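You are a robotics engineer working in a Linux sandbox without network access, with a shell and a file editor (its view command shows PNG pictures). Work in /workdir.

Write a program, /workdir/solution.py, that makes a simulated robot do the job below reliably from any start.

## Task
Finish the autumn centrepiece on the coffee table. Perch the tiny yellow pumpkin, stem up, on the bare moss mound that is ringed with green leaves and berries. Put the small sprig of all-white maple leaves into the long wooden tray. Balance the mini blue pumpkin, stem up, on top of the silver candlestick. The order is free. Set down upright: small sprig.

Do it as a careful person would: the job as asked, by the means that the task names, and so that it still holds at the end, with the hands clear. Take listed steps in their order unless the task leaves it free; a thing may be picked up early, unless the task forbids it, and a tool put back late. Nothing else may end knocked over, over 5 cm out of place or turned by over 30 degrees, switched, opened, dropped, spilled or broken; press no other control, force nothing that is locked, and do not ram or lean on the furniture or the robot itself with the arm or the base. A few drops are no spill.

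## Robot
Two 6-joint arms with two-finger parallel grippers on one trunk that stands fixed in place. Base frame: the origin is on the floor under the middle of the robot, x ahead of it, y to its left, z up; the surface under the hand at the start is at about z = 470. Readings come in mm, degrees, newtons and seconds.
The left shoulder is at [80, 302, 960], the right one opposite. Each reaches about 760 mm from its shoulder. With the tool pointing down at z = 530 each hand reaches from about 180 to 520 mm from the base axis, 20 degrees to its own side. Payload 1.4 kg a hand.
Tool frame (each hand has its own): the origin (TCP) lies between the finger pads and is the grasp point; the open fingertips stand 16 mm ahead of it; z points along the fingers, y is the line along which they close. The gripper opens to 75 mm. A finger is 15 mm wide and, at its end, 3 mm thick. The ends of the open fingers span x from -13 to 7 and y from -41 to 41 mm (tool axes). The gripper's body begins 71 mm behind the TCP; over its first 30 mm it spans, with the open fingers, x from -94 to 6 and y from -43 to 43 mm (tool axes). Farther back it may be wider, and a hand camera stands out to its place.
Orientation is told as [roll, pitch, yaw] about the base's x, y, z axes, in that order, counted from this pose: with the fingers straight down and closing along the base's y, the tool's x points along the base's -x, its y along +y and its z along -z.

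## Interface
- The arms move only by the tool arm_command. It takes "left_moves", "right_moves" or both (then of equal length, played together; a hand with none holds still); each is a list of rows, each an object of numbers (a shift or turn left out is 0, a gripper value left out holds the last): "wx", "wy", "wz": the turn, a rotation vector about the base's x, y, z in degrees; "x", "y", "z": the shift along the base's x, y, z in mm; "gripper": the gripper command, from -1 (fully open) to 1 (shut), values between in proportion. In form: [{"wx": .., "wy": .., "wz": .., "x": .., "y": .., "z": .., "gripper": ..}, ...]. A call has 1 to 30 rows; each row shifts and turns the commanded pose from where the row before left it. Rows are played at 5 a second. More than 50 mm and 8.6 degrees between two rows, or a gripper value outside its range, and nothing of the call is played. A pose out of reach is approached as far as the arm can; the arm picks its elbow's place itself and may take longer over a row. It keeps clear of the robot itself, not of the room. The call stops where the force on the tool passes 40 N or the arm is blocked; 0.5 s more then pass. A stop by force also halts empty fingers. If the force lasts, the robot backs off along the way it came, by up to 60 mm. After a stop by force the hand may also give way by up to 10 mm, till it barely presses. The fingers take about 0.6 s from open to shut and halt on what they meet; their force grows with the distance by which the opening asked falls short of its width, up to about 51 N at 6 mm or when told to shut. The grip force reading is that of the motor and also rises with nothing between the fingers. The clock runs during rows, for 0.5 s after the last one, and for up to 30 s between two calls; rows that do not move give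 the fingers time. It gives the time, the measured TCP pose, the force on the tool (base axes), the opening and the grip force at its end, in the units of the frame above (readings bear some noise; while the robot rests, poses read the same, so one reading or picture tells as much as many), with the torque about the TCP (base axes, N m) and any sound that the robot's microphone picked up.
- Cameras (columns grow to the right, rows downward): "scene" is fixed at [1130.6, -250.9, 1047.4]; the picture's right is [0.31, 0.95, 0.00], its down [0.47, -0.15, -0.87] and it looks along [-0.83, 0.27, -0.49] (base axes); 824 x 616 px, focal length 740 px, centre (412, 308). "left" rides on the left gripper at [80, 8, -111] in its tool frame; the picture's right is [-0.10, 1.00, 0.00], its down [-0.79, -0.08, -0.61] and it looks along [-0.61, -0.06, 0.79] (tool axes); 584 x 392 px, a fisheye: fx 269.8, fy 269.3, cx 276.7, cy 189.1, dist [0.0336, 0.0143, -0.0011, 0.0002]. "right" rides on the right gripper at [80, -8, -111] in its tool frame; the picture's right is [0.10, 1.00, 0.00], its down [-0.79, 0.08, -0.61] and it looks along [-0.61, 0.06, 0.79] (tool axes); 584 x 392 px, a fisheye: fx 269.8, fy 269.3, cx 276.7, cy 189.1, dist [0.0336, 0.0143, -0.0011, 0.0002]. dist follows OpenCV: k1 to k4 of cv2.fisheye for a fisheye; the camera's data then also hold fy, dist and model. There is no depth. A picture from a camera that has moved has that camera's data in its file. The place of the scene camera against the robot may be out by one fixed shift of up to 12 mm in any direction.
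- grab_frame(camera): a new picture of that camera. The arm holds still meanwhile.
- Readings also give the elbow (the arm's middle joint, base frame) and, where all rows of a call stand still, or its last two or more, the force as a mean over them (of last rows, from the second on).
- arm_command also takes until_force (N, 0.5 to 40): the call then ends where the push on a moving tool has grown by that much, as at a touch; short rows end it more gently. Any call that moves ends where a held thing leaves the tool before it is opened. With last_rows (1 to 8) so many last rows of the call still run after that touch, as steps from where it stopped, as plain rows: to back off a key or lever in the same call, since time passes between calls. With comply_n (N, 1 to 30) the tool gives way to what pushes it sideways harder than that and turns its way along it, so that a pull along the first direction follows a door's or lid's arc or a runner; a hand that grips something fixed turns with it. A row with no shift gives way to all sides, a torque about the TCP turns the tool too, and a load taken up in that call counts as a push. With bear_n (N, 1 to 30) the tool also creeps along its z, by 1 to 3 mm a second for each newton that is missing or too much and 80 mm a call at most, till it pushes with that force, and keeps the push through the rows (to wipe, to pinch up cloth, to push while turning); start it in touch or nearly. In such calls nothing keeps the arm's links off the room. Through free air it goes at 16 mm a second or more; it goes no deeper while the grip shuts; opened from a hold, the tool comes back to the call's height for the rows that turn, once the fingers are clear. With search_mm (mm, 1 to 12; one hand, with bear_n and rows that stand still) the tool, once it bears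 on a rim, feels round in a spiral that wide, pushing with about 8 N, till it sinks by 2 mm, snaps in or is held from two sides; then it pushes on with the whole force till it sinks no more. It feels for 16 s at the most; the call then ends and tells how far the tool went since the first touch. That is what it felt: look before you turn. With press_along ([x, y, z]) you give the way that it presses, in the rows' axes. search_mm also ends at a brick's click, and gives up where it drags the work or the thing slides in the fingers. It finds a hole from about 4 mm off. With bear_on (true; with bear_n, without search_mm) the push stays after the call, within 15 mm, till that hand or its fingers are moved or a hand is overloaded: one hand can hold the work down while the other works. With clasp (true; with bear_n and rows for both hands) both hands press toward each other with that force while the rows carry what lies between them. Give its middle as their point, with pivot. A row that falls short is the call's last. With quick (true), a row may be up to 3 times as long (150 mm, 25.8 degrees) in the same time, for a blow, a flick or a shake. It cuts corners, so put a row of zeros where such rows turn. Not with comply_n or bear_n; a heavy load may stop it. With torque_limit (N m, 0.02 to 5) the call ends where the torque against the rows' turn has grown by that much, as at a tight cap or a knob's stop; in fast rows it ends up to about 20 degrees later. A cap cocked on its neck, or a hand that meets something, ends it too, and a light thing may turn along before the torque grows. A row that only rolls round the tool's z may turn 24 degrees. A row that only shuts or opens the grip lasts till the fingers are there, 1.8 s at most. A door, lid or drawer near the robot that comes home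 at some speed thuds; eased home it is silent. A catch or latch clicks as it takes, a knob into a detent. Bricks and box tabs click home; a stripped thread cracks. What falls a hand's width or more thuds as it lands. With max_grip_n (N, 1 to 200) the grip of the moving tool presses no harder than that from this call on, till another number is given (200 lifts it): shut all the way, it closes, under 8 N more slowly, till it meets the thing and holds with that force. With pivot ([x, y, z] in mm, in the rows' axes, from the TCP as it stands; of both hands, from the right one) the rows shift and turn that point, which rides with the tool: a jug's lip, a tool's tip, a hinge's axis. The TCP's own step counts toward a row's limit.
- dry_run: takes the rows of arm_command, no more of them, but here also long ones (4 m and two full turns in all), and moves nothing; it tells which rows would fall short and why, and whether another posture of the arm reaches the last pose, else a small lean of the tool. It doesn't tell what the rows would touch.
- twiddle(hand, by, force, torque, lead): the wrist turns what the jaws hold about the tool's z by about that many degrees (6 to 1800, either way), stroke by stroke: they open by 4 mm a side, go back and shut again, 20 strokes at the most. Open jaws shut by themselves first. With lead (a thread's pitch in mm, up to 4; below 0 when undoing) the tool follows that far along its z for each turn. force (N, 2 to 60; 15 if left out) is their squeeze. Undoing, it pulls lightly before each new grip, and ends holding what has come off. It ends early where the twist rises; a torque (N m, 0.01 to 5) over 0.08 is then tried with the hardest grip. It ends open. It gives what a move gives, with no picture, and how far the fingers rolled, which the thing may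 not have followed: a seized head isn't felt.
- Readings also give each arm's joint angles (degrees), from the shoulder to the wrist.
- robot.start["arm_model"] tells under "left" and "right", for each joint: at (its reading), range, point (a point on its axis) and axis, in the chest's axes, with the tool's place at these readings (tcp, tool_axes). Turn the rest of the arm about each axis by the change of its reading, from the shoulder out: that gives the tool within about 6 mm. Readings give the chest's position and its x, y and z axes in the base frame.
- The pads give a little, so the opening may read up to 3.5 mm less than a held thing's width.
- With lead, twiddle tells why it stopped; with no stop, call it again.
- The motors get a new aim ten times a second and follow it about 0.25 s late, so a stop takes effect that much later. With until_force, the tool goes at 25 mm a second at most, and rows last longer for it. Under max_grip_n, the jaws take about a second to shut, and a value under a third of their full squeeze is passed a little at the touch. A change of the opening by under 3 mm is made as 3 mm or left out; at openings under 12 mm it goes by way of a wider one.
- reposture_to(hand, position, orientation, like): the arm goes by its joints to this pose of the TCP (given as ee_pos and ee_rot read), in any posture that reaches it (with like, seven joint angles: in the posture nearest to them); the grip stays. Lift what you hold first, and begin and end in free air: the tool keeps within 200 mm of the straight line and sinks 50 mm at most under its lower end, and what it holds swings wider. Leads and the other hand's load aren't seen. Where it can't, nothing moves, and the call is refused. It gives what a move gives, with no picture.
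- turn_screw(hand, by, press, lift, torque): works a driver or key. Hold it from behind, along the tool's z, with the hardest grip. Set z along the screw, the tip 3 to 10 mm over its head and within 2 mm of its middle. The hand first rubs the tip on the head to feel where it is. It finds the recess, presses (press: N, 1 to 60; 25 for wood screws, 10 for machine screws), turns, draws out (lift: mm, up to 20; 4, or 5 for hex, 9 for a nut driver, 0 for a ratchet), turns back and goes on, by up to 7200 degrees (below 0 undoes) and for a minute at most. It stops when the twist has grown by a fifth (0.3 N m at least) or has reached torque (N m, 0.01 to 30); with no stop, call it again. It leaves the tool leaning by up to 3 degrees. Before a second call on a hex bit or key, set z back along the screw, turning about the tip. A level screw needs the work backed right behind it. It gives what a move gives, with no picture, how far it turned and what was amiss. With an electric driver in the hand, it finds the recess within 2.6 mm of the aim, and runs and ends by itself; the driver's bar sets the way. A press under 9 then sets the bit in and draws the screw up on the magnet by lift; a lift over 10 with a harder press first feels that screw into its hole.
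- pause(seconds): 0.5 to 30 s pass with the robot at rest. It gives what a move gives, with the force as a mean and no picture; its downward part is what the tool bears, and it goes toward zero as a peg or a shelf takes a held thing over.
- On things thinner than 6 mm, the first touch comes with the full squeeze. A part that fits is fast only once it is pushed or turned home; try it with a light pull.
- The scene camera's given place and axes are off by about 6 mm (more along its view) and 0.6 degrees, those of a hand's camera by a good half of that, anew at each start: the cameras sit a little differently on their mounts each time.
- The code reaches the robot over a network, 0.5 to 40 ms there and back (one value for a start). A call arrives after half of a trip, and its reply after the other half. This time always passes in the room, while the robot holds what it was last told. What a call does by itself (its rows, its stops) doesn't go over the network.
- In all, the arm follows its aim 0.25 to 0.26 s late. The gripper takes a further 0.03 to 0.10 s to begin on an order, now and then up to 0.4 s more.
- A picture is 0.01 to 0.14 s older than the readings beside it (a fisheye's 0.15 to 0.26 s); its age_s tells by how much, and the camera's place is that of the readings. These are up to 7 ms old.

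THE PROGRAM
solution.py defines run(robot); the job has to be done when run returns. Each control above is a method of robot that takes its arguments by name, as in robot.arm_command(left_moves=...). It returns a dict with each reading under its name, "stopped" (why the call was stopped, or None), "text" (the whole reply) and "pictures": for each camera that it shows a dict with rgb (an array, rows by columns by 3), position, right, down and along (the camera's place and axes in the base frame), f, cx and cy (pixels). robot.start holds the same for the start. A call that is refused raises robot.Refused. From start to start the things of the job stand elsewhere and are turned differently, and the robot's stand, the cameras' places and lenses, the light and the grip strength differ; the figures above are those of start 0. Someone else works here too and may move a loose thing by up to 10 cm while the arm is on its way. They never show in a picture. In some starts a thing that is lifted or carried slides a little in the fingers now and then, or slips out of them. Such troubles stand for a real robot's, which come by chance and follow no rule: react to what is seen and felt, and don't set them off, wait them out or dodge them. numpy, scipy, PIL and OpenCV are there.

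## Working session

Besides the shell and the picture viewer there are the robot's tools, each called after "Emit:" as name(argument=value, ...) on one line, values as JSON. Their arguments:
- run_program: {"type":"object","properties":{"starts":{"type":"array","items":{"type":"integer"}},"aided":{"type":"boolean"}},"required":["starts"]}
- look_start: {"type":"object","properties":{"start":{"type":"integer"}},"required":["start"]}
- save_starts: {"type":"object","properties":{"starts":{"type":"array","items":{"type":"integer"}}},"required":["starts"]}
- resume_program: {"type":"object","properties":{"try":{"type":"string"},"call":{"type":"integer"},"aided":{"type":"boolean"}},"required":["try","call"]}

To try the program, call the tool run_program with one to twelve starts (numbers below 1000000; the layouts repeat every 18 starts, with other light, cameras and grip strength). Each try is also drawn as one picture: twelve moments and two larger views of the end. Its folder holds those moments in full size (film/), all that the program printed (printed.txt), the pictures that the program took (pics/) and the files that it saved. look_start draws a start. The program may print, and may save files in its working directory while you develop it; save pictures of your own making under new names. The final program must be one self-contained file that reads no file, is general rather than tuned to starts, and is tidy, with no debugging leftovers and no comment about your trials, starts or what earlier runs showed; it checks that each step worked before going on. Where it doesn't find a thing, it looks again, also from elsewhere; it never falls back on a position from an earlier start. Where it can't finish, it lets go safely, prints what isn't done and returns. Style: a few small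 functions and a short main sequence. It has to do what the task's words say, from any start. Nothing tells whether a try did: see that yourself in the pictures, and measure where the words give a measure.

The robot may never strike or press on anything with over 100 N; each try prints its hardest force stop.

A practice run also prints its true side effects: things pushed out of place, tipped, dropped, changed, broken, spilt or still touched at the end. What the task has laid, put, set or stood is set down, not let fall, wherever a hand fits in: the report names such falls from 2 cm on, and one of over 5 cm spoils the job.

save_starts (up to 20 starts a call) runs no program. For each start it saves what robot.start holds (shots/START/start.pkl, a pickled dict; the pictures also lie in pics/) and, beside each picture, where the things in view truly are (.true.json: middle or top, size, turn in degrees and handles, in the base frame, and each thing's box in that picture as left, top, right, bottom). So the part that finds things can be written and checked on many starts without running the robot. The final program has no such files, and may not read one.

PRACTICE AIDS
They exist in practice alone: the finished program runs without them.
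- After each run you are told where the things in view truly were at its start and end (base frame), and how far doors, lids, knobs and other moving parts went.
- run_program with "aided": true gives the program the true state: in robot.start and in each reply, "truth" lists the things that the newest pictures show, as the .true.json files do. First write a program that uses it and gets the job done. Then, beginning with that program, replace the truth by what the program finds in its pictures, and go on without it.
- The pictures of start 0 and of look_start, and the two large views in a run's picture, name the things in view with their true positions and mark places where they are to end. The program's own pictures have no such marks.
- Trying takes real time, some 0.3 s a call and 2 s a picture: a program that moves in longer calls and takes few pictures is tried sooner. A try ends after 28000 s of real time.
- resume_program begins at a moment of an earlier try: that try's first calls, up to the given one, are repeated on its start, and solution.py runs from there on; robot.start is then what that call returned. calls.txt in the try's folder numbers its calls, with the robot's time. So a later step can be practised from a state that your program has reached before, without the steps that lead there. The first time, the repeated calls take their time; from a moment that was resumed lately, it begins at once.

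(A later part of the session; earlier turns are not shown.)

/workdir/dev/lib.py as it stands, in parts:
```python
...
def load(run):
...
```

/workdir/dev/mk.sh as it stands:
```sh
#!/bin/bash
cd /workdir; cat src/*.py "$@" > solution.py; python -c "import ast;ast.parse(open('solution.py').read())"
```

Emit:
run_program(starts=[73,74,76,78,79,84], aided=true)

```text
start 73: the program ran to its end; ended at 530 s after 276 calls; force stops 0; side effects: yellow pumpkin tipped; mini blue tipped; white leaf pick was dropped, not set down; picture: runs/016_start73/film.png
truly, at the start (base frame, mm): tiny yellow pumpkin middle [307.0, 287.0, 494.0], turned -11.0 degrees; moss mound with leaves and berries middle [579.0, 272.0, 538.0], turned -90.0 degrees; white leaf pick middle [388.0, 111.0, 530.0], turned -97.0 degrees; mini pumpkin middle [411.0, -27.0, 500.0], turned 39.0 degrees; candlestick middle [347.0, -208.0, 540.0], turned 23.0 degrees; small mint pumpkin middle [579.0, -145.0, 567.0], turned -90.0 degrees; pine cone middle [512.0, -97.0, 502.0], turned 10.0 degrees; pine cone middle [501.0, -56.0, 497.0], turned -40.0 degrees; pearl pumpkin middle [569.0, -22.0, 548.0], turned -90.0 degrees; pine cone middle [515.0, -197.0, 502.0], turned 60.0 degrees; pine cone middle [502.0, 17.0, 499.0], turned -90.0 degrees; low moss mound with white leaves middle [589.0, -143.0, 541.0], turned -90.0 degrees; pine cone middle [512.0, 188.0, 502.0], turned -90.0 degrees; large acorn middle [504.0, -259.0, 491.0], turned 127.0 degrees; large acorn middle [500.0, 242.0, 491.0], turned 53.0 degrees; pine cone middle [515.0, 58.0, 502.0], turned -40.0 degrees
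truly, at the end (base frame, mm): tiny yellow pumpkin middle [582.0, 262.0, 563.0], turned 166.0 degrees; moss mound with leaves and berries middle [579.0, 270.0, 538.0], turned -88.0 degrees; white leaf pick middle [516.0, 122.0, 538.0], turned -25.0 degrees; mini pumpkin middle [349.0, -204.0, 633.0], turned -79.0 degrees; candlestick middle [347.0, -208.0, 540.0], turned 23.0 degrees; pine cone middle [520.0, -317.0, 502.0], turned 110.0 degrees; pine cone middle [505.0, 298.0, 502.0], turned 156.0 degrees; large acorn middle [504.0, -259.0, 491.0], turned 127.0 degrees
Trouble: the white sprig slipped out of the fingers.
Trouble: the yellow pumpkin is not where it should be.
Trouble: the yellow pumpkin slipped out of the fingers.
Trouble: the blue pumpkin slipped out of the fingers.

start 74: the program ran to its end; ended at 322 s after 179 calls; force stops 0; side effects: none; picture: runs/016_start74/film.png
truly, at the start (base frame, mm): tiny yellow pumpkin middle [456.0, 236.0, 494.0], turned -114.0 degrees; moss mound with leaves and berries middle [579.0, 108.0, 538.0], turned -90.0 degrees; white leaf pick middle [358.0, -64.0, 530.0], turned -35.0 degrees; centre tray top [581.0, -176.0, 478.0], turned -90.0 degrees; mini pumpkin middle [422.0, -177.0, 500.0], turned -101.0 degrees; candlestick middle [332.0, -339.0, 540.0], turned 20.0 degrees; small mint pumpkin middle [579.0, -309.0, 567.0], turned -90.0 degrees; pine cone middle [515.0, -361.0, 502.0], turned 60.0 degrees; pine cone middle [512.0, -262.0, 502.0], turned 10.0 degrees; large acorn middle [504.0, -423.0, 491.0], turned 127.0 degrees; low moss mound with white leaves middle [589.0, -307.0, 541.0], turned -90.0 degrees; pearl pumpkin middle [569.0, -187.0, 548.0], turned -90.0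 degrees; pine cone middle [501.0, -220.0, 497.0], turned -40.0 degrees; pine cone middle [520.0, -481.0, 502.0], turned 110.0 degrees; pine cone middle [502.0, -147.0, 499.0], turned -90.0 degrees; pine cone middle [655.0, -366.0, 502.0], turned -100.0 degrees
truly, at the end (base frame, mm): tiny yellow pumpkin middle [586.0, 100.0, 568.0], turned -136.0 degrees; moss mound with leaves and berries middle [579.0, 108.0, 538.0], turned -90.0 degrees; white leaf pick middle [565.0, -33.0, 538.0], turned -36.0 degrees; centre tray top [581.0, -176.0, 478.0], turned -90.0 degrees; mini pumpkin middle [329.0, -340.0, 640.0], turned -109.0 degrees; candlestick middle [332.0, -339.0, 540.0], turned 20.0 degrees; pine cone middle [520.0, -481.0, 502.0], turned 110.0 degrees; large acorn middle [504.0, -423.0, 491.0], turned 127.0 degrees; pine cone middle [515.0, -361.0, 502.0], turned 60.0 degrees; small mint pumpkin middle [579.0, -309.0, 567.0], turned -90.0 degrees; pine cone middle [512.0, -262.0, 502.0], turned 10.0 degrees; low moss mound with white leaves middle [589.0, -307.0, 541.0], turned -90.0 degrees; pine cone middle [501.0, -220.0, 497.0], turned -40.0 degrees
Trouble: the blue pumpkin is not where it should be.

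start 76: the program ran to its end; ended at 445 s after 241 calls; force stops 0; side effects: mini blue tipped; picture: runs/016_start76/film.png
truly, at the start (base frame, mm): tiny yellow pumpkin middle [396.0, 319.0, 494.0], turned 39.0 degrees; moss mound with leaves and berries middle [615.0, 219.0, 538.0], turned -90.0 degrees; white leaf pick middle [421.0, 130.0, 530.0], turned 140.0 degrees; mini pumpkin middle [384.0, -27.0, 500.0], turned -66.0 degrees; candlestick middle [409.0, -269.0, 540.0], turned -23.0 degrees; large acorn middle [536.0, 189.0, 491.0], turned 53.0 degrees; pine cone middle [548.0, 135.0, 502.0], turned -90.0 degrees; pine cone middle [537.0, -109.0, 497.0], turned -40.0 degrees; pine cone middle [538.0, -36.0, 499.0], turned -90.0 degrees; pine cone middle [547.0, 248.0, 502.0], turned 160.0 degrees; pearl pumpkin middle [605.0, -75.0, 548.0], turned -90.0 degrees; pine cone middle [548.0, -150.0, 502.0], turned 10.0 degrees; small mint pumpkin middle [615.0, -198.0, 567.0], turned -90.0 degrees; pine cone middle [551.0, 5.0, 502.0], turned -40.0 degrees; pine cone middle [551.0, -250.0, 502.0], turned 60.0 degrees; centrepiece tray middle [617.0, -65.0, 492.0], turned -90.0 degrees
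truly, at the end (base frame, mm): tiny yellow pumpkin middle [622.0, 210.0, 568.0], turned 8.0 degrees; moss mound with leaves and berries middle [615.0, 219.0, 538.0], turned -90.0 degrees; white leaf pick middle [615.0, -342.0, 538.0], turned 89.0 degrees; mini pumpkin middle [403.0, -266.0, 634.0], turned -11.0 degrees; candlestick middle [409.0, -269.0, 540.0], turned -23.0 degrees; pine cone middle [556.0, -370.0, 502.0], turned 110.0 degrees; large acorn middle [540.0, -312.0, 491.0], turned 127.0 degrees
Trouble: the white sprig is not where it should be.
Trouble: the blue pumpkin slipped out of the fingers.

start 78: the program ran to its end; ended at 533 s after 280 calls; force stops 0; side effects: mini blue tipped; picture: runs/016_start78/film.png
truly, at the start (base frame, mm): tiny yellow pumpkin middle [366.0, 237.0, 494.0], turned -132.0 degrees; moss mound with leaves and berries middle [634.0, 169.0, 538.0], turned -90.0 degrees; white leaf pick middle [337.0, 71.0, 530.0], turned 116.0 degrees; mini pumpkin middle [456.0, -82.0, 500.0], turned -38.0 degrees; candlestick middle [333.0, -184.0, 540.0], turned 118.0 degrees; pine cone middle [556.0, -159.0, 497.0], turned -40.0 degrees; pine cone middle [557.0, -86.0, 499.0], turned -90.0 degrees; pine cone middle [567.0, -201.0, 502.0], turned 10.0 degrees; pearl pumpkin middle [624.0, -126.0, 548.0], turned -90.0 degrees; small mint pumpkin middle [634.0, -248.0, 567.0], turned -90.0 degrees; pine cone middle [570.0, -45.0, 502.0], turned -40.0 degrees; large acorn middle [555.0, 139.0, 491.0], turned 53.0 degrees; pine cone middle [567.0, 85.0, 502.0], turned -90.0 degrees; pine cone middle [566.0, 198.0, 502.0], turned 160.0 degrees; pine cone middle [570.0, -300.0, 502.0], turned 60.0 degrees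; low moss mound with white leaves middle [644.0, -246.0, 541.0], turned -90.0 degrees
truly, at the end (base frame, mm): tiny yellow pumpkin middle [641.0, 160.0, 568.0], turned -114.0 degrees; moss mound with leaves and berries middle [634.0, 169.0, 538.0], turned -90.0 degrees; white leaf pick middle [622.0, -372.0, 538.0], turned 50.0 degrees; centre tray top [636.0, -115.0, 478.0], turned -90.0 degrees; mini pumpkin middle [330.0, -192.0, 635.0], turned 164.0 degrees; candlestick middle [333.0, -184.0, 540.0], turned 118.0 degrees; pine cone middle [575.0, -420.0, 502.0], turned 110.0 degrees; large acorn middle [559.0, -362.0, 491.0], turned 127.0 degrees; pine cone middle [570.0, -300.0, 502.0], turned 60.0 degrees
Trouble: the white sprig slipped out of the fingers.
Trouble: the yellow pumpkin slipped out of the fingers.
Trouble: the blue pumpkin slipped out of the fingers.

start 79: the program ran to its end; ended at 445 s after 242 calls; force stops 0; side effects: mini blue was dropped, not set down; white leaf pick was dropped, not set down; picture: runs/016_start79/film.png
truly, at the start (base frame, mm): tiny yellow pumpkin middle [429.0, 336.0, 494.0], turned -94.0 degrees; moss mound with leaves and berries middle [629.0, 308.0, 538.0], turned -90.0 degrees; white leaf pick middle [338.0, 189.0, 530.0], turned 86.0 degrees; mini pumpkin middle [362.0, 38.0, 500.0], turned -19.0 degrees; candlestick middle [433.0, -166.0, 540.0], turned -115.0 degrees; small mint pumpkin middle [629.0, -109.0, 567.0], turned -90.0 degrees; pine cone middle [562.0, -61.0, 502.0], turned 10.0 degrees; pine cone middle [551.0, -20.0, 497.0], turned -40.0 degrees; pearl pumpkin middle [619.0, 14.0, 548.0], turned -90.0 degrees; pine cone middle [565.0, -161.0, 502.0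], turned 60.0 degrees; pine cone middle [552.0, 53.0, 499.0], turned -90.0 degrees; large acorn middle [554.0, -223.0, 491.0], turned 127.0 degrees; pine cone middle [565.0, 94.0, 502.0], turned -40.0 degrees; low moss mound with white leaves middle [639.0, -107.0, 541.0], turned -90.0 degrees; centrepiece tray middle [631.0, 24.0, 492.0], turned -90.0 degrees; pine cone middle [570.0, -281.0, 502.0], turned 110.0 degrees
truly, at the end (base frame, mm): tiny yellow pumpkin middle [636.0, 300.0, 568.0], turned -134.0 degrees; moss mound with leaves and berries middle [630.0, 308.0, 538.0], turned -90.0 degrees; white leaf pick middle [618.0, -224.0, 538.0], turned 12.0 degrees; mini pumpkin middle [435.0, -165.0, 640.0], turned 24.0 degrees; candlestick middle [433.0, -166.0, 540.0], turned -115.0 degrees; pine cone middle [561.0, 337.0, 502.0], turned 160.0 degrees; large acorn middle [550.0, 278.0, 491.0], turned 53.0 degrees
Trouble: the white sprig slipped out of the fingers.
Trouble: the blue pumpkin slipped out of the fingers.

start 84: the program ran to its end; ended at 685 s after 351 calls; force stops 1, the hardest at 40 N; side effects: white leaf pick tipped; mini blue tipped; mini blue was dropped, not set down; white leaf pick was dropped, not set down; picture: runs/016_start84/film.png
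truly, at the start (base frame, mm): tiny yellow pumpkin middle [391.0, 307.0, 494.0], turned -62.0 degrees; moss mound with leaves and berries middle [546.0, 219.0, 538.0], turned -90.0 degrees; white leaf pick middle [344.0, 37.0, 530.0], turned -156.0 degrees; centre tray top [548.0, -65.0, 478.0], turned -90.0 degrees; mini pumpkin middle [337.0, -103.0, 500.0], turned -70.0 degrees; candlestick middle [327.0, -321.0, 540.0], turned 98.0 degrees; small mint pumpkin middle [546.0, -198.0, 567.0], turned -90.0 degrees; pearl pumpkin middle [536.0, -76.0, 548.0], turned -90.0 degrees; pine cone middle [479.0, -151.0, 502.0], turned 10.0 degrees; pine cone middle [468.0, -109.0, 497.0], turned -40.0 degrees; pine cone middle [469.0, -36.0, 499.0], turned -90.0 degrees; pine cone middle [482.0, -250.0, 502.0], turned 60.0 degrees; low moss mound with white leaves middle [556.0, -196.0, 541.0], turned -90.0 degrees; pine cone middle [482.0, 5.0, 502.0], turned -40.0 degrees; large acorn middle [467.0, 189.0, 491.0], turned 53.0 degrees; pine cone middle [479.0, 135.0, 502.0], turned -90.0 degrees
truly, at the end (base frame, mm): tiny yellow pumpkin middle [551.0, 212.0, 568.0], turned -94.0 degrees; moss mound with leaves and berries middle [547.0, 219.0, 538.0], turned -90.0 degrees; white leaf pick middle [342.0, -24.0, 489.0], turned -71.0 degrees; centre tray top [548.0, -65.0, 478.0], turned -90.0 degrees; mini pumpkin middle [412.0, -70.0, 499.0], turned -11.0 degrees; candlestick middle [327.0, -321.0, 540.0], turned 98.0 degrees; pine cone middle [487.0, -370.0, 502.0], turned 110.0 degrees; large acorn middle [471.0, -312.0, 491.0], turned 127.0 degrees; pine cone middle [479.0, 248.0, 502.0], turned 160.0 degrees; pine cone middle [482.0, -250.0, 502.0], turned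 60.0 degrees; large acorn middle [467.0, 189.0, 491.0], turned 53.0 degrees
Trouble: the white sprig slipped out of the fingers.
Trouble: the white sprig was not found.
Trouble: the white sprig was not found.
Trouble: the blue pumpkin slipped out of the fingers.
Trouble: the right arm was stopped: stopped in row 15 (right hand): the held thing left the tool; the commanded pose is now the measured one.
Trouble: the blue pumpkin slipped out of the fingers.
Trouble: the right arm was stopped: stopped in row 3 (right hand): the force on the tool passed its limit at 40 N (the readings are from after the stop); the commanded pose is now the measured one.
Trouble: the white sprig was not found.
Trouble: the white sprig was not found.
Trouble: the white sprig was not found.
Not done: the blue pumpkin is not on the candlestick.
Not done: the white sprig is not in the tray.
```

```bash
cd /workdir/dev; cat > t_drop.py <<'E'
from lib import *
for r in [r for r in sorted(os.listdir('/workdir/runs')) if any(r.startswith(a) for a in sys.argv[1:])]:
    L=pickle.load(open(f'/workdir/runs/{r}/log.pkl','rb'));N=open(f'/workdir/runs/{r}/notes.txt').read().split('\n')
    for l in N:
        if 'INJECT' in l:
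            k=int(l.split()[0]);name='white leaf pick' if 'white' in l else 'tiny yellow pumpkin' if 'yellow' in l else 'mini pumpkin'
            h='left' if 'left_moves' in L[k+1][1] else 'right'
            T=[t for n,kw,x in L[k+2:k+25] if n=='grab_frame' for t in x['truth'] if t['name']==name]
            print(r,k,name[:6],l.split()[-2:],L[k+1][2][h+'_ee_pos'],(L[k+1][2]['stopped'] or '')[:60],'->',*[(t['centre'],t['tilt'],t['foot_top_z']) for t in T[:1]+T[-1:]])
E
python t_drop.py 016; for s in 68 69 70; do grep "track blue" ../runs/015_start$s/notes.txt | tail -7 | cut -c1-150; echo; done; grep -h -A5 "understand" ../runs/016_start7[49]/notes.txt | cut -c1-100 | tail -14
```

```text
016_start73 38 white  ['17', '25'] [513.7, 137.1, 666.6]  -> ([516.0, 122.0, 538.0], 0, [477.0, 600.0]) ([516.0, 122.0, 538.0], 0, [477.0, 600.0])
016_start73 111 tiny y ['19', '25'] [556.1, 282.6, 605.0]  -> ([527.0, 308.0, 519.0], 135, [482.0, 556.0]) ([527.0, 308.0, 519.0], 135, [482.0, 556.0])
016_start73 186 mini p ['5', '21'] [409.0, -53.9, 590.2]  -> ([294.0, -148.0, 493.0], 132, [443.0, 543.0]) ([294.0, -148.0, 493.0], 132, [443.0, 543.0])
016_start76 150 mini p ['15', '18'] [406.3, -268.7, 685.9]  -> ([405.0, 20.0, 495.0], 104, [460.0, 531.0]) ([405.0, 20.0, 495.0], 104, [460.0, 531.0])
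016_start78 41 white  ['1', '39'] [354.9, 45.0, 636.1]  -> ([345.0, 72.0, 530.0], 0, [469.0, 592.0]) ([345.0, 72.0, 530.0], 0, [469.0, 592.0])
016_start78 117 tiny y ['5', '31'] [355.6, 242.5, 616.0]  -> ([364.0, 236.0, 494.0], 0, [470.0, 518.0]) ([364.0, 236.0, 494.0], 0, [470.0, 518.0])
016_start78 192 mini p ['17', '22'] [340.9, -177.7, 689.5]  -> ([399.0, 115.0, 495.0], 107, [448.0, 543.0]) ([399.0, 115.0, 495.0], 107, [448.0, 543.0])
016_start79 41 white  ['16', '35'] [494.5, -16.6, 739.1]  -> ([465.0, 67.0, 530.0], 0, [469.0, 592.0]) ([465.0, 67.0, 530.0], 0, [469.0, 592.0])
016_start79 151 mini p ['12', '17'] [430.8, -151.3, 675.6]  -> ([315.0, -3.0, 500.0], 0, [470.0, 529.0]) ([315.0, -3.0, 500.0], 0, [470.0, 529.0])
016_start84 41 white  ['17', '36'] [514.0, -115.8, 747.3]  -> ([348.0, -33.0, 489.0], 107, [431.0, 546.0]) ([348.0, -33.0, 489.0], 107, [431.0, 546.0])
016_start84 178 mini p ['9', '22'] [346.8, -198.2, 621.2]  -> ([328.0, -232.0, 499.0], 83, [466.0, 531.0]) ([328.0, -232.0, 499.0], 83, [466.0, 531.0])
136   track blue pumpkin [ 288.9 -287.7  472.3] moved [0.1 0.3 0. ] sc 0.62 m 0.75 err [-10.1  -0.7   2.3] tilt 0 w 71.7
142   track blue pumpkin [ 291.3 -287.8  499.5] moved [-0.   0.6  1.7] sc 0.60 m 0.80 err [-10.7   0.2   4.5] tilt 0 w 57.9
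144   track blue pumpkin [ 338.2 -429.1  665.2] moved [-0.  -0.1 -0.5] sc 0.58 m 0.71 err [-5.8 -0.1  1.2] tilt 2 w 57.0
146   track blue pumpkin [ 334.9 -427.8  652.5] moved [0.  0.  0.6] sc 0.60 m 0.88 err [-7.1  1.2  1.5] tilt 2 w 57.0
148   track blue pumpkin [ 334.8 -426.9  636.7] moved [-0.1 -0.2 -0.3] sc 0.56 m 0.88 err [-6.2  1.1  1.7] tilt 2 w 57.0
150   track blue pumpkin [ 336.2 -427.2  623.2] moved [0.1 0.3 0.1] sc 0.56 m 0.92 err [-5.8  0.8  2.2] tilt 2 w 57.0
162   track blue pumpkin [ 335.9 -429.1  609.9] moved [-1.9 -2.2 -1.8] sc 0.60 m 0.97 err [-7.1 -0.1 -0.1] tilt 0 w 71.0

102   track blue pumpkin [ 440.8 -113.3  466.9] moved [ 0.   0.7 -0. ] sc 0.58 m 0.78 err [-12.2  -3.3  -3.1] tilt 0 w 72.0
105   track blue pumpkin [ 441.2 -112.8  491.9] moved [-0.6  1.  -0.1] sc 0.57 m 0.70 err [-10.8  -1.8  -2.1] tilt 0 w 58.5
107   track blue pumpkin [ 399.9 -219.6  663.9] moved [ 0.  -0.1 -0.7] sc 0.58 m 0.70 err [-9.1 -4.6 -2.1] tilt 0 w 58.5
109   track blue pumpkin [ 398.5 -220.7  649.9] moved [-0.   0.   0.2] sc 0.60 m 0.78 err [-9.5 -4.7 -3.1] tilt 1 w 58.5
111   track blue pumpkin [ 403.3 -219.7  636.8] moved [-0.   0.1  1.3] sc 0.60 m 0.77 err [-9.7 -3.7 -2.2] tilt 3 w 58.1
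113   track blue pumpkin [ 399.4 -220.4  621. ] moved [-0.  0. -0.] sc 0.57 m 0.77 err [-9.6 -3.4 -2. ] tilt 3 w 58.1
125   track blue pumpkin [ 399.1 -219.9  608.7] moved [ 0.  -0.2  2. ] sc 0.56 m 0.88 err [-10.9  -3.9  -1.3] tilt 0 w 72.0

133   track blue pumpkin [342.7 172.3 468.9] moved [-0.2 -0.   0.7] sc 0.55 m 0.68 err [-10.3  -0.7  -1.1] tilt 0 w 72.3
138   track blue pumpkin [343.7 171.2 493.8] moved [-0.  -0.2  1.4] sc 0.55 m 0.52 err [-10.3  -0.8   0.8] tilt 0 w 56.6
140   track blue pumpkin [223.9  24.3 670.4] moved [0.4 0.1 1.6] sc 0.51 m 0.58 err [-7.1  1.3  5.4] tilt 1 w 56.6
142   track blue pumpkin [226.4  26.2 656.2] moved [ 0.8  0.3 -0.9] sc 0.52 m 0.58 err [-5.6  2.2  4.2] tilt 1 w 56.6
144   track blue pumpkin [230.2  23.7 645.1] moved [-0.4 -0.1  0.9] sc 0.51 m 0.61 err [-6.8  1.7  4.1] tilt 0 w 56.6
146   track blue pumpkin [226.4  28.8 630.1] moved [-0.5 -0.2  0.3] sc 0.54 m 0.54 err [-7.6  0.8  5.1] tilt 1 w 56.3
157   track blue pumpkin [226.2  27.5 611.8] moved [-0.  -1.8 -2.8] sc 0.55 m 0.75 err [-7.8 -0.5  1.8] tilt 0 w 70.4

--
180 > understand
180    white sprig True [ 621.3 -216.3  473.2] 0.58 0.49
180    yellow pumpkin True [631.  306.1 539.2] 0.58 0.94
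180    blue pumpkin True [312.7  -1.3 470.1] 0.67 0.90
180    candlestick True [ 432.2 -163.6  469.2] 0.72 0.78
180    moss mound True [631.7 306.7 480.1] 0.78 0.95
--
240 > understand
240    white sprig True [ 622.8 -217.1  474.2] 0.59 0.53
240    yellow pumpkin True [631.6 306.2 539.8] 0.69 0.98
240    blue pumpkin True [ 436.8 -160.5  608.3] 0.69 0.73
240    candlestick True [ 432.5 -160.9  469. ] 0.64 0.88
240    moss mound True [631.7 306.7 480.1] 0.78 0.95
```

```bash
cd /workdir && dev/mk.sh dev/tap.py && du -sh runs && df -h . | tail -1 && rm -rf runs/00[2-9]_*/pics runs/011_* runs/013_*
```

```text
3.0G	runs
/dev/vda        252G  5.0G   77G   7% /
```

Emit:
run_program(starts=[1091,2092,3093,4094,5095,6096,7097,8098,9099,10100,11101,12102])

```text
start 1091: the program ran to its end; ended at 261 s after 158 calls; force stops 0; side effects: none; picture: runs/017_start1091/film.png
truly, at the start (base frame, mm): tiny yellow pumpkin middle [256.0, 435.0, 494.0], turned -25.0 degrees; moss mound with leaves and berries middle [529.0, 433.0, 538.0], turned -90.0 degrees; white leaf pick middle [296.0, 323.0, 530.0], turned -16.0 degrees; centre tray top [531.0, 149.0, 478.0], turned -90.0 degrees; mini pumpkin middle [301.0, 167.0, 500.0], turned 175.0 degrees; candlestick middle [298.0, -43.0, 540.0], turned 127.0 degrees; small mint pumpkin middle [529.0, 16.0, 567.0], turned -90.0 degrees; pine cone middle [465.0, -36.0, 502.0], turned 60.0 degrees; pine cone middle [462.0, 63.0, 502.0], turned 10.0 degrees; pine cone middle [451.0, 105.0, 497.0], turned -40.0 degrees; large acorn middle [454.0, -98.0, 491.0], turned 127.0 degrees; pearl pumpkin middle [519.0, 138.0, 548.0], turned -90.0 degrees; low moss mound with white leaves middle [539.0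, 18.0, 541.0], turned -90.0 degrees; pine cone middle [470.0, -156.0, 502.0], turned 110.0 degrees; pine cone middle [452.0, 178.0, 499.0], turned -90.0 degrees; pine cone middle [465.0, 219.0, 502.0], turned -40.0 degrees
truly, at the end (base frame, mm): tiny yellow pumpkin middle [533.0, 427.0, 568.0], turned -137.0 degrees; moss mound with leaves and berries middle [529.0, 433.0, 538.0], turned -90.0 degrees; white leaf pick middle [516.0, 284.0, 538.0], turned -10.0 degrees; centre tray top [531.0, 149.0, 478.0], turned -90.0 degrees; mini pumpkin middle [300.0, -48.0, 640.0], turned 145.0 degrees; candlestick middle [298.0, -43.0, 540.0], turned 127.0 degrees; pine cone middle [461.0, 462.0, 502.0], turned 160.0 degrees; large acorn middle [450.0, 403.0, 491.0], turned 53.0 degrees; pine cone middle [462.0, 349.0, 502.0], turned -90.0 degrees; pine cone middle [607.0, 466.0, 502.0], turned 50.0 degrees; pine cone middle [465.0, 219.0, 502.0], turned -40.0 degrees

start 2092: the program ran to its end; ended at 254 s after 149 calls; force stops 0; side effects: none; picture: runs/017_start2092/film.png
truly, at the start (base frame, mm): tiny yellow pumpkin middle [396.0, 319.0, 494.0], turned 39.0 degrees; moss mound with leaves and berries middle [615.0, 219.0, 538.0], turned -90.0 degrees; white leaf pick middle [421.0, 130.0, 530.0], turned 140.0 degrees; centre tray top [617.0, -65.0, 478.0], turned -90.0 degrees; mini pumpkin middle [384.0, -27.0, 500.0], turned -66.0 degrees; candlestick middle [409.0, -269.0, 540.0], turned -23.0 degrees; small mint pumpkin middle [615.0, -198.0, 567.0], turned -90.0 degrees; pine cone middle [537.0, -109.0, 497.0], turned -40.0 degrees; pine cone middle [548.0, -151.0, 502.0], turned 10.0 degrees; pearl pumpkin middle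 [605.0, -76.0, 548.0], turned -90.0 degrees; pine cone middle [538.0, -36.0, 499.0], turned -90.0 degrees; pine cone middle [551.0, -250.0, 502.0], turned 60.0 degrees; pine cone middle [551.0, 5.0, 502.0], turned -40.0 degrees; low moss mound with white leaves middle [625.0, -196.0, 541.0], turned -90.0 degrees; large acorn middle [540.0, -312.0, 491.0], turned 127.0 degrees; pine cone middle [547.0, 248.0, 502.0], turned 160.0 degrees
truly, at the end (base frame, mm): tiny yellow pumpkin middle [621.0, 208.0, 568.0], turned 7.0 degrees; moss mound with leaves and berries middle [615.0, 218.0, 538.0], turned -90.0 degrees; white leaf pick middle [557.0, 59.0, 538.0], turned 46.0 degrees; centre tray top [617.0, -65.0, 478.0], turned -90.0 degrees; mini pumpkin middle [408.0, -270.0, 640.0], turned -106.0 degrees; candlestick middle [409.0, -269.0, 540.0], turned -23.0 degrees; pine cone middle [556.0, -370.0, 502.0], turned 110.0 degrees; large acorn middle [540.0, -312.0, 491.0], turned 127.0 degrees

start 3093: the program ran to its end; ended at 256 s after 153 calls; force stops 0; side effects: none; picture: runs/017_start3093/film.png
truly, at the start (base frame, mm): tiny yellow pumpkin middle [333.0, 207.0, 494.0], turned -160.0 degrees; moss mound with leaves and berries middle [629.0, 295.0, 538.0], turned -90.0 degrees; white leaf pick middle [438.0, 255.0, 530.0], turned -80.0 degrees; mini pumpkin middle [453.0, -110.0, 500.0], turned -169.0 degrees; candlestick middle [412.0, -214.0, 540.0], turned 94.0 degrees; small mint pumpkin middle [629.0, -122.0, 567.0], turned -90.0 degrees; pine cone middle [565.0, -174.0, 502.0], turned 60.0 degrees; pine cone middle [562.0, -75.0, 502.0], turned 10.0 degrees; large acorn middle [554.0, -236.0, 491.0],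 turned 127.0 degrees; pine cone middle [551.0, -33.0, 497.0], turned -40.0 degrees; large acorn middle [550.0, 265.0, 491.0], turned 53.0 degrees; pine cone middle [562.0, 211.0, 502.0], turned -90.0 degrees; pine cone middle [561.0, 324.0, 502.0], turned 160.0 degrees; pearl pumpkin middle [619.0, 0.0, 548.0], turned -90.0 degrees; pine cone middle [570.0, -294.0, 502.0], turned 110.0 degrees; pine cone middle [552.0, 40.0, 499.0], turned -90.0 degrees
truly, at the end (base frame, mm): tiny yellow pumpkin middle [637.0, 287.0, 568.0], turned -132.0 degrees; moss mound with leaves and berries middle [629.0, 295.0, 538.0], turned -90.0 degrees; white leaf pick middle [619.0, 144.0, 538.0], turned 4.0 degrees; mini pumpkin middle [409.0, -215.0, 640.0], turned 171.0 degrees; candlestick middle [412.0, -214.0, 540.0], turned 94.0 degrees; pine cone middle [570.0, -294.0, 502.0], turned 110.0 degrees; pine cone middle [561.0, 324.0, 502.0], turned 160.0 degrees

start 4094: the program ran to its end; ended at 262 s after 151 calls; force stops 0; side effects: none; picture: runs/017_start4094/film.png
truly, at the start (base frame, mm): tiny yellow pumpkin middle [365.0, 165.0, 494.0], turned -44.0 degrees; moss mound with leaves and berries middle [529.0, 29.0, 538.0], turned -90.0 degrees; white leaf pick middle [346.0, -132.0, 530.0], turned -106.0 degrees; centre tray top [531.0, -255.0, 478.0], turned -90.0 degrees; mini pumpkin middle [369.0, -263.0, 500.0], turned 58.0 degrees; candlestick middle [247.0, -286.0, 540.0], turned -164.0 degrees; pine cone middle [461.0, 58.0, 502.0], turned 160.0 degrees; large acorn middle [450.0, -1.0, 491.0], turned 53.0 degrees; pine cone middle [462.0, -55.0, 502.0], turned -90.0 degrees; pine cone middle [606.0, 62.0, 502.0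], turned 50.0 degrees; pine cone middle [605.0, -45.0, 502.0], turned 0.0 degrees; pearl pumpkin middle [519.0, -266.0, 548.0], turned -90.0 degrees; pine cone middle [452.0, -226.0, 499.0], turned -90.0 degrees; pine cone middle [465.0, -185.0, 502.0], turned -40.0 degrees; pine cone middle [451.0, -299.0, 497.0], turned -40.0 degrees; small mint pumpkin middle [529.0, -388.0, 567.0], turned -90.0 degrees
truly, at the end (base frame, mm): tiny yellow pumpkin middle [533.0, 22.0, 568.0], turned -55.0 degrees; moss mound with leaves and berries middle [529.0, 29.0, 538.0], turned -90.0 degrees; white leaf pick middle [525.0, -120.0, 538.0], turned -39.0 degrees; centre tray top [531.0, -255.0, 478.0], turned -90.0 degrees; mini pumpkin middle [243.0, -289.0, 640.0], turned 139.0 degrees; candlestick middle [247.0, -286.0, 540.0], turned -164.0 degrees; large acorn middle [454.0, -502.0, 491.0], turned 127.0 degrees; pine cone middle [465.0, -440.0, 502.0], turned 60.0 degrees; small mint pumpkin middle [529.0, -388.0, 567.0], turned -90.0 degrees; pine cone middle [470.0, -560.0, 502.0], turned 110.0 degrees; pine cone middle [462.0, -341.0, 502.0], turned 10.0 degrees; pine cone middle [451.0, -299.0, 497.0], turned -40.0 degrees; low moss mound with white leaves middle [539.0, -386.0, 541.0], turned -90.0 degrees; pearl pumpkin middle [519.0, -266.0, 548.0], turned -90.0 degrees; pine cone middle [452.0, -226.0, 499.0], turned -90.0 degrees; pine cone middle [598.0, -565.0, 502.0], turned -50.0 degrees

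start 5095: the program ran to its end; ended at 255 s after 149 calls; force stops 0; side effects: none; picture: runs/017_start5095/film.png
truly, at the start (base frame, mm): tiny yellow pumpkin middle [307.0, 287.0, 494.0], turned -11.0 degrees; moss mound with leaves and berries middle [579.0, 272.0, 538.0], turned -90.0 degrees; white leaf pick middle [388.0, 111.0, 530.0], turned -97.0 degrees; centre tray top [581.0, -12.0, 478.0], turned -90.0 degrees; mini pumpkin middle [411.0, -27.0, 500.0], turned 39.0 degrees; candlestick middle [347.0, -208.0, 540.0], turned 23.0 degrees; small mint pumpkin middle [579.0, -145.0, 567.0], turned -90.0 degrees; pearl pumpkin middle [569.0, -22.0, 548.0], turned -90.0 degrees; pine cone middle [501.0, -56.0, 497.0], turned -40.0 degrees; pine cone middle [512.0, -97.0, 502.0], turned 10.0 degrees; pine cone middle [502.0, 17.0, 499.0], turned -90.0 degrees; pine cone middle [515.0, -197.0, 502.0], turned 60.0 degrees; pine cone middle [515.0, 58.0, 502.0], turned -40.0 degrees; low moss mound with white leaves middle [589.0, -143.0, 541.0], turned -90.0 degrees; large acorn middle [504.0, -259.0, 491.0], turned 127.0 degrees; centrepiece tray middle [581.0, -12.0, 492.0], turned -90.0 degrees
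truly, at the end (base frame, mm): tiny yellow pumpkin middle [584.0, 261.0, 568.0], turned 1.0 degrees; moss mound with leaves and berries middle [581.0, 272.0, 538.0], turned -90.0 degrees; white leaf pick middle [570.0, 125.0, 538.0], turned -15.0 degrees; centre tray top [581.0, -12.0, 478.0], turned -90.0 degrees; mini pumpkin middle [344.0, -207.0, 640.0], turned 20.0 degrees; candlestick middle [347.0, -208.0, 540.0], turned 24.0 degrees; pine cone middle [520.0, -317.0, 502.0], turned 110.0 degrees; pine cone middle [511.0, 301.0, 502.0], turned 160.0 degrees; large acorn middle [504.0, -259.0, 491.0], turned 127.0 degrees

start 6096: the program ran to its end; ended at 271 s after 158 calls; force stops 0; side effects: none; picture: runs/017_start6096/film.png
truly, at the start (base frame, mm): tiny yellow pumpkin middle [391.0, 307.0, 494.0], turned -62.0 degrees; moss mound with leaves and berries middle [546.0, 219.0, 538.0], turned -90.0 degrees; white leaf pick middle [344.0, 37.0, 530.0], turned -156.0 degrees; centre tray top [548.0, -65.0, 478.0], turned -90.0 degrees; mini pumpkin middle [337.0, -103.0, 500.0], turned -70.0 degrees; candlestick middle [327.0, -321.0, 540.0], turned 98.0 degrees; small mint pumpkin middle [546.0, -198.0, 567.0], turned -90.0 degrees; pine cone middle [482.0, -250.0, 502.0], turned 60.0 degrees; pine cone middle [479.0, -151.0, 502.0], turned 10.0 degrees; large acorn middle [467.0, 189.0, 491.0], turned 53.0 degrees; pine cone middle [479.0, 135.0, 502.0], turned -90.0 degrees; pearl pumpkin middle [536.0, -76.0, 548.0], turned -90.0 degrees; pine cone middle [468.0, -109.0, 497.0], turned -40.0 degrees; pine cone middle [478.0, 248.0, 502.0], turned 160.0 degrees; large acorn middle [471.0, -312.0, 491.0], turned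 127.0 degrees; low moss mound with white leaves middle [556.0, -196.0, 541.0], turned -90.0 degrees
truly, at the end (base frame, mm): tiny yellow pumpkin middle [553.0, 209.0, 568.0], turned -93.0 degrees; moss mound with leaves and berries middle [547.0, 218.0, 538.0], turned -90.0 degrees; white leaf pick middle [539.0, -319.0, 538.0], turned 122.0 degrees; centre tray top [548.0, -65.0, 478.0], turned -90.0 degrees; mini pumpkin middle [326.0, -323.0, 640.0], turned -139.0 degrees; candlestick middle [327.0, -321.0, 540.0], turned 98.0 degrees; pine cone middle [487.0, -370.0, 502.0], turned 110.0 degrees; large acorn middle [471.0, -312.0, 491.0], turned 127.0 degrees; pine cone middle [478.0, 248.0, 502.0], turned 160.0 degrees; pine cone middle [482.0, -250.0, 502.0], turned 60.0 degrees; large acorn middle [467.0, 189.0, 491.0], turned 53.0 degrees

start 7097: the program ran to its end; ended at 349 s after 192 calls; force stops 0; side effects: none; picture: runs/017_start7097/film.png
truly, at the start (base frame, mm): tiny yellow pumpkin middle [356.0, -103.0, 494.0], turned 88.0 degrees; moss mound with leaves and berries middle [529.0, 32.0, 538.0], turned -90.0 degrees; white leaf pick middle [252.0, -124.0, 530.0], turned 0.0 degrees; centre tray top [531.0, -252.0, 478.0], turned -90.0 degrees; mini pumpkin middle [294.0, -264.0, 500.0], turned -86.0 degrees; candlestick middle [302.0, -459.0, 540.0], turned -40.0 degrees; small mint pumpkin middle [529.0, -385.0, 567.0], turned -90.0 degrees; large acorn middle [450.0, 2.0, 491.0], turned 53.0 degrees; pine cone middle [462.0, -52.0, 502.0], turned -90.0 degrees; pine cone middle [462.0, -338.0, 502.0], turned 10.0 degrees; pine cone middle [465.0, -437.0, 502.0], turned 60.0 degrees; pine cone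 middle [461.0, 61.0, 502.0], turned 160.0 degrees; pearl pumpkin middle [519.0, -263.0, 548.0], turned -90.0 degrees; pine cone middle [451.0, -296.0, 497.0], turned -40.0 degrees; large acorn middle [454.0, -499.0, 491.0], turned 127.0 degrees; low moss mound with white leaves middle [539.0, -383.0, 541.0], turned -90.0 degrees
truly, at the end (base frame, mm): tiny yellow pumpkin middle [539.0, 23.0, 568.0], turned 88.0 degrees; moss mound with leaves and berries middle [529.0, 32.0, 538.0], turned -90.0 degrees; white leaf pick middle [509.0, -117.0, 538.0], turned 22.0 degrees; centre tray top [531.0, -252.0, 478.0], turned -90.0 degrees; mini pumpkin middle [301.0, -460.0, 640.0], turned -144.0 degrees; candlestick middle [302.0, -459.0, 540.0], turned -40.0 degrees; large acorn middle [454.0, -499.0, 491.0], turned 127.0 degrees; pine cone middle [465.0, -437.0, 502.0], turned 60.0 degrees; small mint pumpkin middle [529.0, -385.0, 567.0], turned -90.0 degrees; pine cone middle [470.0, -557.0, 502.0], turned 110.0 degrees; pine cone middle [462.0, -338.0, 502.0], turned 10.0 degrees; pine cone middle [451.0, -296.0, 497.0], turned -40.0 degrees; low moss mound with white leaves middle [539.0, -383.0, 541.0], turned -90.0 degrees; pearl pumpkin middle [519.0, -263.0, 548.0], turned -90.0 degrees; pine cone middle [452.0, -223.0, 499.0], turned -90.0 degrees; pine cone middle [598.0, -562.0, 502.0], turned -50.0 degrees
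Trouble: the yellow pumpkin is not where it should be.

start 8098: the program ran to its end; ended at 264 s after 155 calls; force stops 0; side effects: none; picture: runs/017_start8098/film.png
truly, at the start (base frame, mm): tiny yellow pumpkin middle [245.0, 371.0, 494.0], turned 65.0 degrees; moss mound with leaves and berries middle [529.0, 414.0, 538.0], turned -90.0 degrees; white leaf pick middle [344.0, 351.0, 530.0], turned 78.0 degrees; mini pumpkin middle [353.0, 173.0, 500.0], turned 36.0 degrees; candlestick middle [237.0, 25.0, 540.0], turned -50.0 degrees; small mint pumpkin middle [529.0, -3.0, 567.0], turned -90.0 degrees; pine cone middle [462.0, 44.0, 502.0], turned 10.0 degrees; pine cone middle [465.0, -55.0, 502.0], turned 60.0 degrees; pine cone middle [451.0, 86.0, 497.0], turned -40.0 degrees; large acorn middle [454.0, -117.0, 491.0], turned 127.0 degrees; pearl pumpkin middle [519.0, 119.0, 548.0], turned -90.0 degrees; low moss mound with white leaves middle [539.0, -1.0, 541.0], turned -90.0 degrees; pine cone middle [452.0, 159.0, 499.0], turned -90.0 degrees; pine cone middle [470.0, -175.0, 502.0], turned 110.0 degrees; pine cone middle [465.0, 200.0, 502.0], turned -40.0 degrees; centrepiece tray middle [531.0, 130.0, 492.0], turned -90.0 degrees
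truly, at the end (base frame, mm): tiny yellow pumpkin middle [532.0, 408.0, 568.0], turned -20.0 degrees; moss mound with leaves and berries middle [530.0, 414.0, 538.0], turned -90.0 degrees; white leaf pick middle [508.0, 261.0, 538.0], turned 8.0 degrees; centre tray top [531.0, 130.0, 478.0], turned -90.0 degrees; mini pumpkin middle [236.0, 26.0, 640.0], turned -24.0 degrees; candlestick middle [237.0, 25.0, 540.0], turned -50.0 degrees; pine cone middle [461.0, 443.0, 502.0], turned 160.0 degrees; large acorn middle [450.0, 384.0, 491.0], turned 53.0 degrees; pine cone middle [462.0, 330.0, 502.0], turned -90.0 degrees; pine cone middle [607.0, 447.0, 502.0], turned 50.0 degrees; pine cone middle [465.0, 200.0, 502.0], turned -40.0 degrees

start 9099: the program ran to its end; ended at 779 s after 415 calls; force stops 0; side effects: white leaf pick tipped; picture: runs/017_start9099/film.png
truly, at the start (base frame, mm): tiny yellow pumpkin middle [383.0, 289.0, 494.0], turned 144.0 degrees; moss mound with leaves and berries middle [679.0, 218.0, 538.0], turned -90.0 degrees; white leaf pick middle [416.0, 172.0, 530.0], turned 92.0 degrees; mini pumpkin middle [408.0, 32.0, 500.0], turned 140.0 degrees; candlestick middle [388.0, -247.0, 540.0], turned -126.0 degrees; pine cone middle [601.0, -110.0, 497.0], turned -40.0 degrees; pine cone middle [612.0, -152.0, 502.0], turned 10.0 degrees; pine cone middle [602.0, -37.0, 499.0], turned -90.0 degrees; small mint pumpkin middle [679.0, -199.0, 567.0], turned -90.0 degrees; pearl pumpkin middle [669.0, -77.0, 548.0], turned -90.0 degrees; pine cone middle [615.0, 4.0, 502.0], turned -40.0 degrees; pine cone middle [615.0, -251.0, 502.0], turned 60.0 degrees; large acorn middle [604.0, -313.0, 491.0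], turned 127.0 degrees; low moss mound with white leaves middle [689.0, -197.0, 541.0], turned -90.0 degrees; centrepiece tray middle [681.0, -66.0, 492.0], turned -90.0 degrees; pine cone middle [612.0, 134.0, 502.0], turned -90.0 degrees
truly, at the end (base frame, mm): tiny yellow pumpkin middle [683.0, 208.0, 568.0], turned 162.0 degrees; moss mound with leaves and berries middle [679.0, 218.0, 538.0], turned -90.0 degrees; white leaf pick middle [560.0, 82.0, 513.0], turned 127.0 degrees; mini pumpkin middle [386.0, -249.0, 640.0], turned 109.0 degrees; candlestick middle [388.0, -247.0, 540.0], turned -126.0 degrees
Trouble: the white sprig slipped out of the fingers.
Trouble: the fingers missed the white sprig.
Trouble: the white sprig was not found.
Trouble: the fingers missed the white sprig.
Trouble: the fingers missed the white sprig.
Trouble: the white sprig was not found.
Trouble: the fingers missed the white sprig.
Trouble: the fingers missed the white sprig.
Trouble: the white sprig was not found.
Not done: the white sprig is not in the tray.

start 10100: the program ran to its end; ended at 312 s after 180 calls; force stops 0; side effects: none; picture: runs/017_start10100/film.png
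truly, at the start (base frame, mm): tiny yellow pumpkin middle [456.0, 236.0, 494.0], turned -114.0 degrees; moss mound with leaves and berries middle [579.0, 108.0, 538.0], turned -90.0 degrees; white leaf pick middle [358.0, -64.0, 530.0], turned -35.0 degrees; centre tray top [581.0, -176.0, 478.0], turned -90.0 degrees; mini pumpkin middle [422.0, -177.0, 500.0], turned -101.0 degrees; candlestick middle [332.0, -339.0, 540.0], turned 20.0 degrees; small mint pumpkin middle [579.0, -309.0, 567.0], turned -90.0 degrees; pearl pumpkin middle [569.0, -187.0, 548.0], turned -90.0 degrees; pine cone middle [512.0, -262.0, 502.0], turned 10.0 degrees; pine cone middle [515.0, -361.0, 502.0], turned 60.0 degrees; pine cone middle [501.0, -220.0, 497.0], turned -40.0 degrees; low moss mound with white leaves middle [589.0, -307.0, 541.0], turned -90.0 degrees; large acorn middle [504.0, -423.0, 491.0], turned 127.0 degrees; pine cone middle [502.0, -147.0, 499.0], turned -90.0 degrees; pine cone middle [511.0, 137.0, 502.0], turned 160.0 degrees; large acorn middle [500.0, 78.0, 491.0], turned 53.0 degrees
truly, at the end (base frame, mm): tiny yellow pumpkin middle [586.0, 100.0, 568.0], turned -136.0 degrees; moss mound with leaves and berries middle [579.0, 107.0, 538.0], turned -90.0 degrees; white leaf pick middle [593.0, -22.0, 538.0], turned -36.0 degrees; centre tray top [581.0, -176.0, 478.0], turned -90.0 degrees; mini pumpkin middle [331.0, -341.0, 640.0], turned -141.0 degrees; candlestick middle [332.0, -339.0, 540.0], turned 20.0 degrees; large acorn middle [504.0, -423.0, 491.0], turned 127.0 degrees; pine cone middle [520.0, -481.0, 502.0], turned 110.0 degrees; pine cone middle [515.0, -361.0, 502.0], turned 60.0 degrees; small mint pumpkin middle [579.0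, -309.0, 567.0], turned -90.0 degrees; pine cone middle [512.0, -262.0, 502.0], turned 10.0 degrees; low moss mound with white leaves middle [589.0, -307.0, 541.0], turned -90.0 degrees; pine cone middle [501.0, -220.0, 497.0], turned -40.0 degrees
Trouble: the white sprig is not where it should be.

start 11101: the program ran to its end; ended at 272 s after 157 calls; force stops 0; side effects: none; picture: runs/017_start11101/film.png
truly, at the start (base frame, mm): tiny yellow pumpkin middle [383.0, 394.0, 494.0], turned 58.0 degrees; moss mound with leaves and berries middle [616.0, 269.0, 538.0], turned -90.0 degrees; white leaf pick middle [367.0, 41.0, 530.0], turned 53.0 degrees; centre tray top [618.0, -15.0, 478.0], turned -90.0 degrees; mini pumpkin middle [333.0, -90.0, 500.0], turned 41.0 degrees; candlestick middle [410.0, -220.0, 540.0], turned 138.0 degrees; small mint pumpkin middle [616.0, -148.0, 567.0], turned -90.0 degrees; pine cone middle [549.0, -101.0, 502.0], turned 10.0 degrees; pine cone middle [538.0, -59.0, 497.0], turned -40.0 degrees; pine cone middle [552.0, -200.0, 502.0], turned 60.0 degrees; large acorn middle [537.0, 239.0, 491.0], turned 53.0 degrees; pine cone middle [548.0, 298.0, 502.0], turned 160.0 degrees; pine cone middle [549.0, 185.0, 502.0], turned -90.0 degrees; pearl pumpkin middle [606.0, -26.0, 548.0], turned -90.0 degrees; large acorn middle [541.0, -262.0, 491.0], turned 127.0 degrees; pine cone middle [539.0, 14.0, 499.0], turned -90.0 degrees
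truly, at the end (base frame, mm): tiny yellow pumpkin middle [620.0, 260.0, 568.0], turned 7.0 degrees; moss mound with leaves and berries middle [616.0, 269.0, 538.0], turned -90.0 degrees; white leaf pick middle [605.0, -271.0, 538.0], turned 15.0 degrees; centre tray top [618.0, -15.0, 478.0], turned -90.0 degrees; mini pumpkin middle [409.0, -219.0, 640.0], turned 11.0 degrees; candlestick middle [410.0, -220.0, 540.0], turned 138.0 degrees; pine cone middle [557.0, -320.0, 502.0], turned 110.0 degrees; pine cone middle [548.0, 298.0, 502.0], turned 160.0 degrees

start 12102: the program ran to its end; ended at 337 s after 191 calls; force stops 0; side effects: none; picture: runs/017_start12102/film.png
truly, at the start (base frame, mm): tiny yellow pumpkin middle [366.0, 237.0, 494.0], turned -132.0 degrees; moss mound with leaves and berries middle [634.0, 169.0, 538.0], turned -90.0 degrees; white leaf pick middle [337.0, 71.0, 530.0], turned 116.0 degrees; mini pumpkin middle [456.0, -82.0, 500.0], turned -38.0 degrees; candlestick middle [333.0, -184.0, 540.0], turned 118.0 degrees; pine cone middle [556.0, -159.0, 497.0], turned -40.0 degrees; large acorn middle [555.0, 139.0, 491.0], turned 53.0 degrees; pine cone middle [566.0, 198.0, 502.0], turned 160.0 degrees; pine cone middle [557.0, -86.0, 499.0], turned -90.0 degrees; pine cone middle [567.0, -201.0, 502.0], turned 10.0 degrees; pearl pumpkin middle [624.0, -126.0, 548.0], turned -90.0 degrees; pine cone middle [567.0, 85.0, 502.0], turned -90.0 degrees; small mint pumpkin middle [634.0, -248.0, 567.0], turned -90.0 degrees; pine cone middle [570.0, -45.0, 502.0], turned -40.0 degrees; pine cone middle [570.0, -300.0, 502.0], turned 60.0 degrees; centrepiece tray middle [636.0, -115.0, 492.0],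 turned -90.0 degrees
truly, at the end (base frame, mm): tiny yellow pumpkin middle [642.0, 160.0, 568.0], turned -164.0 degrees; moss mound with leaves and berries middle [634.0, 169.0, 538.0], turned -90.0 degrees; white leaf pick middle [620.0, -368.0, 538.0], turned 3.0 degrees; mini pumpkin middle [333.0, -183.0, 640.0], turned -38.0 degrees; candlestick middle [333.0, -184.0, 540.0], turned 118.0 degrees; pine cone middle [575.0, -420.0, 502.0], turned 110.0 degrees; large acorn middle [559.0, -362.0, 491.0], turned 127.0 degrees; pine cone middle [570.0, -300.0, 502.0], turned 60.0 degrees
Trouble: the yellow pumpkin is not where it should be.
```

```bash
cd /workdir/dev; sed -n 1,32p ../runs/017_start9099/notes.txt | cut -c1-160; python - <<'E'
import pickle
L=pickle.load(open('/workdir/runs/017_start9099/log.pkl','rb'))
for k in range(36,44):
    n,kw,r=L[k]
    if n=='arm_command':
        h='left' if 'left_moves' in kw else 'right';print(k,h,len(kw[h+'_moves']),r['time'],r[h+'_ee_pos'],r[h+'_ee_rot'],r[h+'_width'],r[h+'_grasp_force'],r[h+'_ft_force'],r['stopped'],[x for x in r if 'left' not in x and 'right' not in x])
    else: print(k,n)
E
```

```text
26 > understand
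26    white sprig True [412.7 173.4 469.2] 0.67 0.80
26    yellow pumpkin True [379.8 284.  469.8] 0.67 0.96
26    blue pumpkin True [404.2  27.7 469.2] 0.66 0.94
26    candlestick True [ 382.1 -251.8  469.6] 0.73 0.77
26    moss mound True [683.7 204.5 470.9] 0.69 0.80
26   tray [673.8 -72.7 469.3] [array([-0.2, -0.9,  2.1, -3.9, -1. ,  0.4]), array([-0.8, -0.6,  1.1, -0.5,  0.9, -2.7])]
26 > plan white sprig
26     ('white sprig', 'right', 6, True, 5, 4, 5)
26 > pick_up white sprig right
31   track white sprig [415.  176.2 472.2] moved [2.3 2.7 3.1] sc 0.60 m 0.72 w 45.0
33   track white sprig [414.8 174.3 474.4] moved [-0.2 -1.9  2.2] sc 0.61 m 0.88 w 45.0
35   track white sprig [414.6 173.8 475.1] moved [-0.1 -0.5  0.7] sc 0.51 m 0.76 w 45.0
37   track white sprig [414.8 174.1 474.8] moved [ 0.2  0.3 -0.3] sc 0.56 m 0.75 w 45.0
42 > set_down right
43 STOPPED stopped in row 15 (right hand): the held thing left the tool; the commanded pose is now the measured one
43 SOUND ['heard: thud']
43 TROUBLE set_down the white sprig slipped out of the fingers
43 > back_off left
44 > back_off right
71 > understand
71    white sprig True [526.6  56.9 480.5] 0.45 0.51
71    yellow pumpkin True [378.8 282.8 473.2] 0.67 0.85
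71    blue pumpkin True [404.   28.  470.5] 0.64 0.82
71    candlestick True [ 382.4 -251.   470.1] 0.75 0.67
71    moss mound True [683.1 204.4 473.6] 0.73 0.70
71   tray [673.8 -72.7 469.3] [array([-0.2, -0.9,  2.1, -3.9, -1. ,  0.4]), array([-0.8, -0.6,  1.1, -0.5,  0.9, -2.7])]
71 > plan white sprig
71     ('white sprig', 'left', 8, True, 9, 6, 9)
71 > pick_up white sprig left
74   track white sprig [528.5  58.1 479.2] moved [ 1.9  1.2 -1.3] sc 0.58 m 0.51 w 45.0
76   track white sprig [531.9  59.2 478.1] moved [ 3.4  1.1 -1.2] sc 0.57 m 0.50 w 45.0
36 right 4 92.4 [409.2, 135.8, 570.0] [-18.5, -28.8, 107.1] 45.0 0.0 [-3.1, -5.0, 3.7] None ['stopped', 'text', 'time', 'chest position', 'chest axes', 'pictures']
37 grab_frame
38 right 2 93.6 [409.1, 135.6, 570.0] [-18.5, -28.7, 107.1] 45.0 0.1 [-2.6, -2.8, 3.1] None ['stopped', 'text', 'time', 'chest position', 'chest axes', 'pictures']
39 right 2 94.6 [410.3, 135.9, 570.3] [-18.7, -28.9, 107.2] 45.0 0.2 [-1.9, -0.6, 1.7] None ['stopped', 'text', 'time', 'chest position', 'chest axes', 'pictures']
40 right 2 96.7 [411.6, 136.5, 571.0] [-18.8, -29.0, 107.1] 1.6 45.9 [-1.8, -1.6, 4.1] None ['stopped', 'text', 'time', 'chest position', 'chest axes', 'pictures']
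41 right 5 98.3 [410.2, 134.7, 592.4] [-18.4, -28.8, 107.0] 1.6 45.5 [2.8, 3.3, -4.1] None ['stopped', 'text', 'time', 'chest position', 'chest axes', 'pictures']
42 grab_frame
43 right 30 102.2 [495.1, 54.2, 770.2] [-17.9, -28.2, 86.7] 0.0 24.1 [-1.1, -0.9, 0.4] stopped in row 15 (right hand): the held thing left the tool; the commanded pose is now the measured one ['stopped', 'text', 'time', 'chest position', 'chest axes', 'heard', 'pictures']
```

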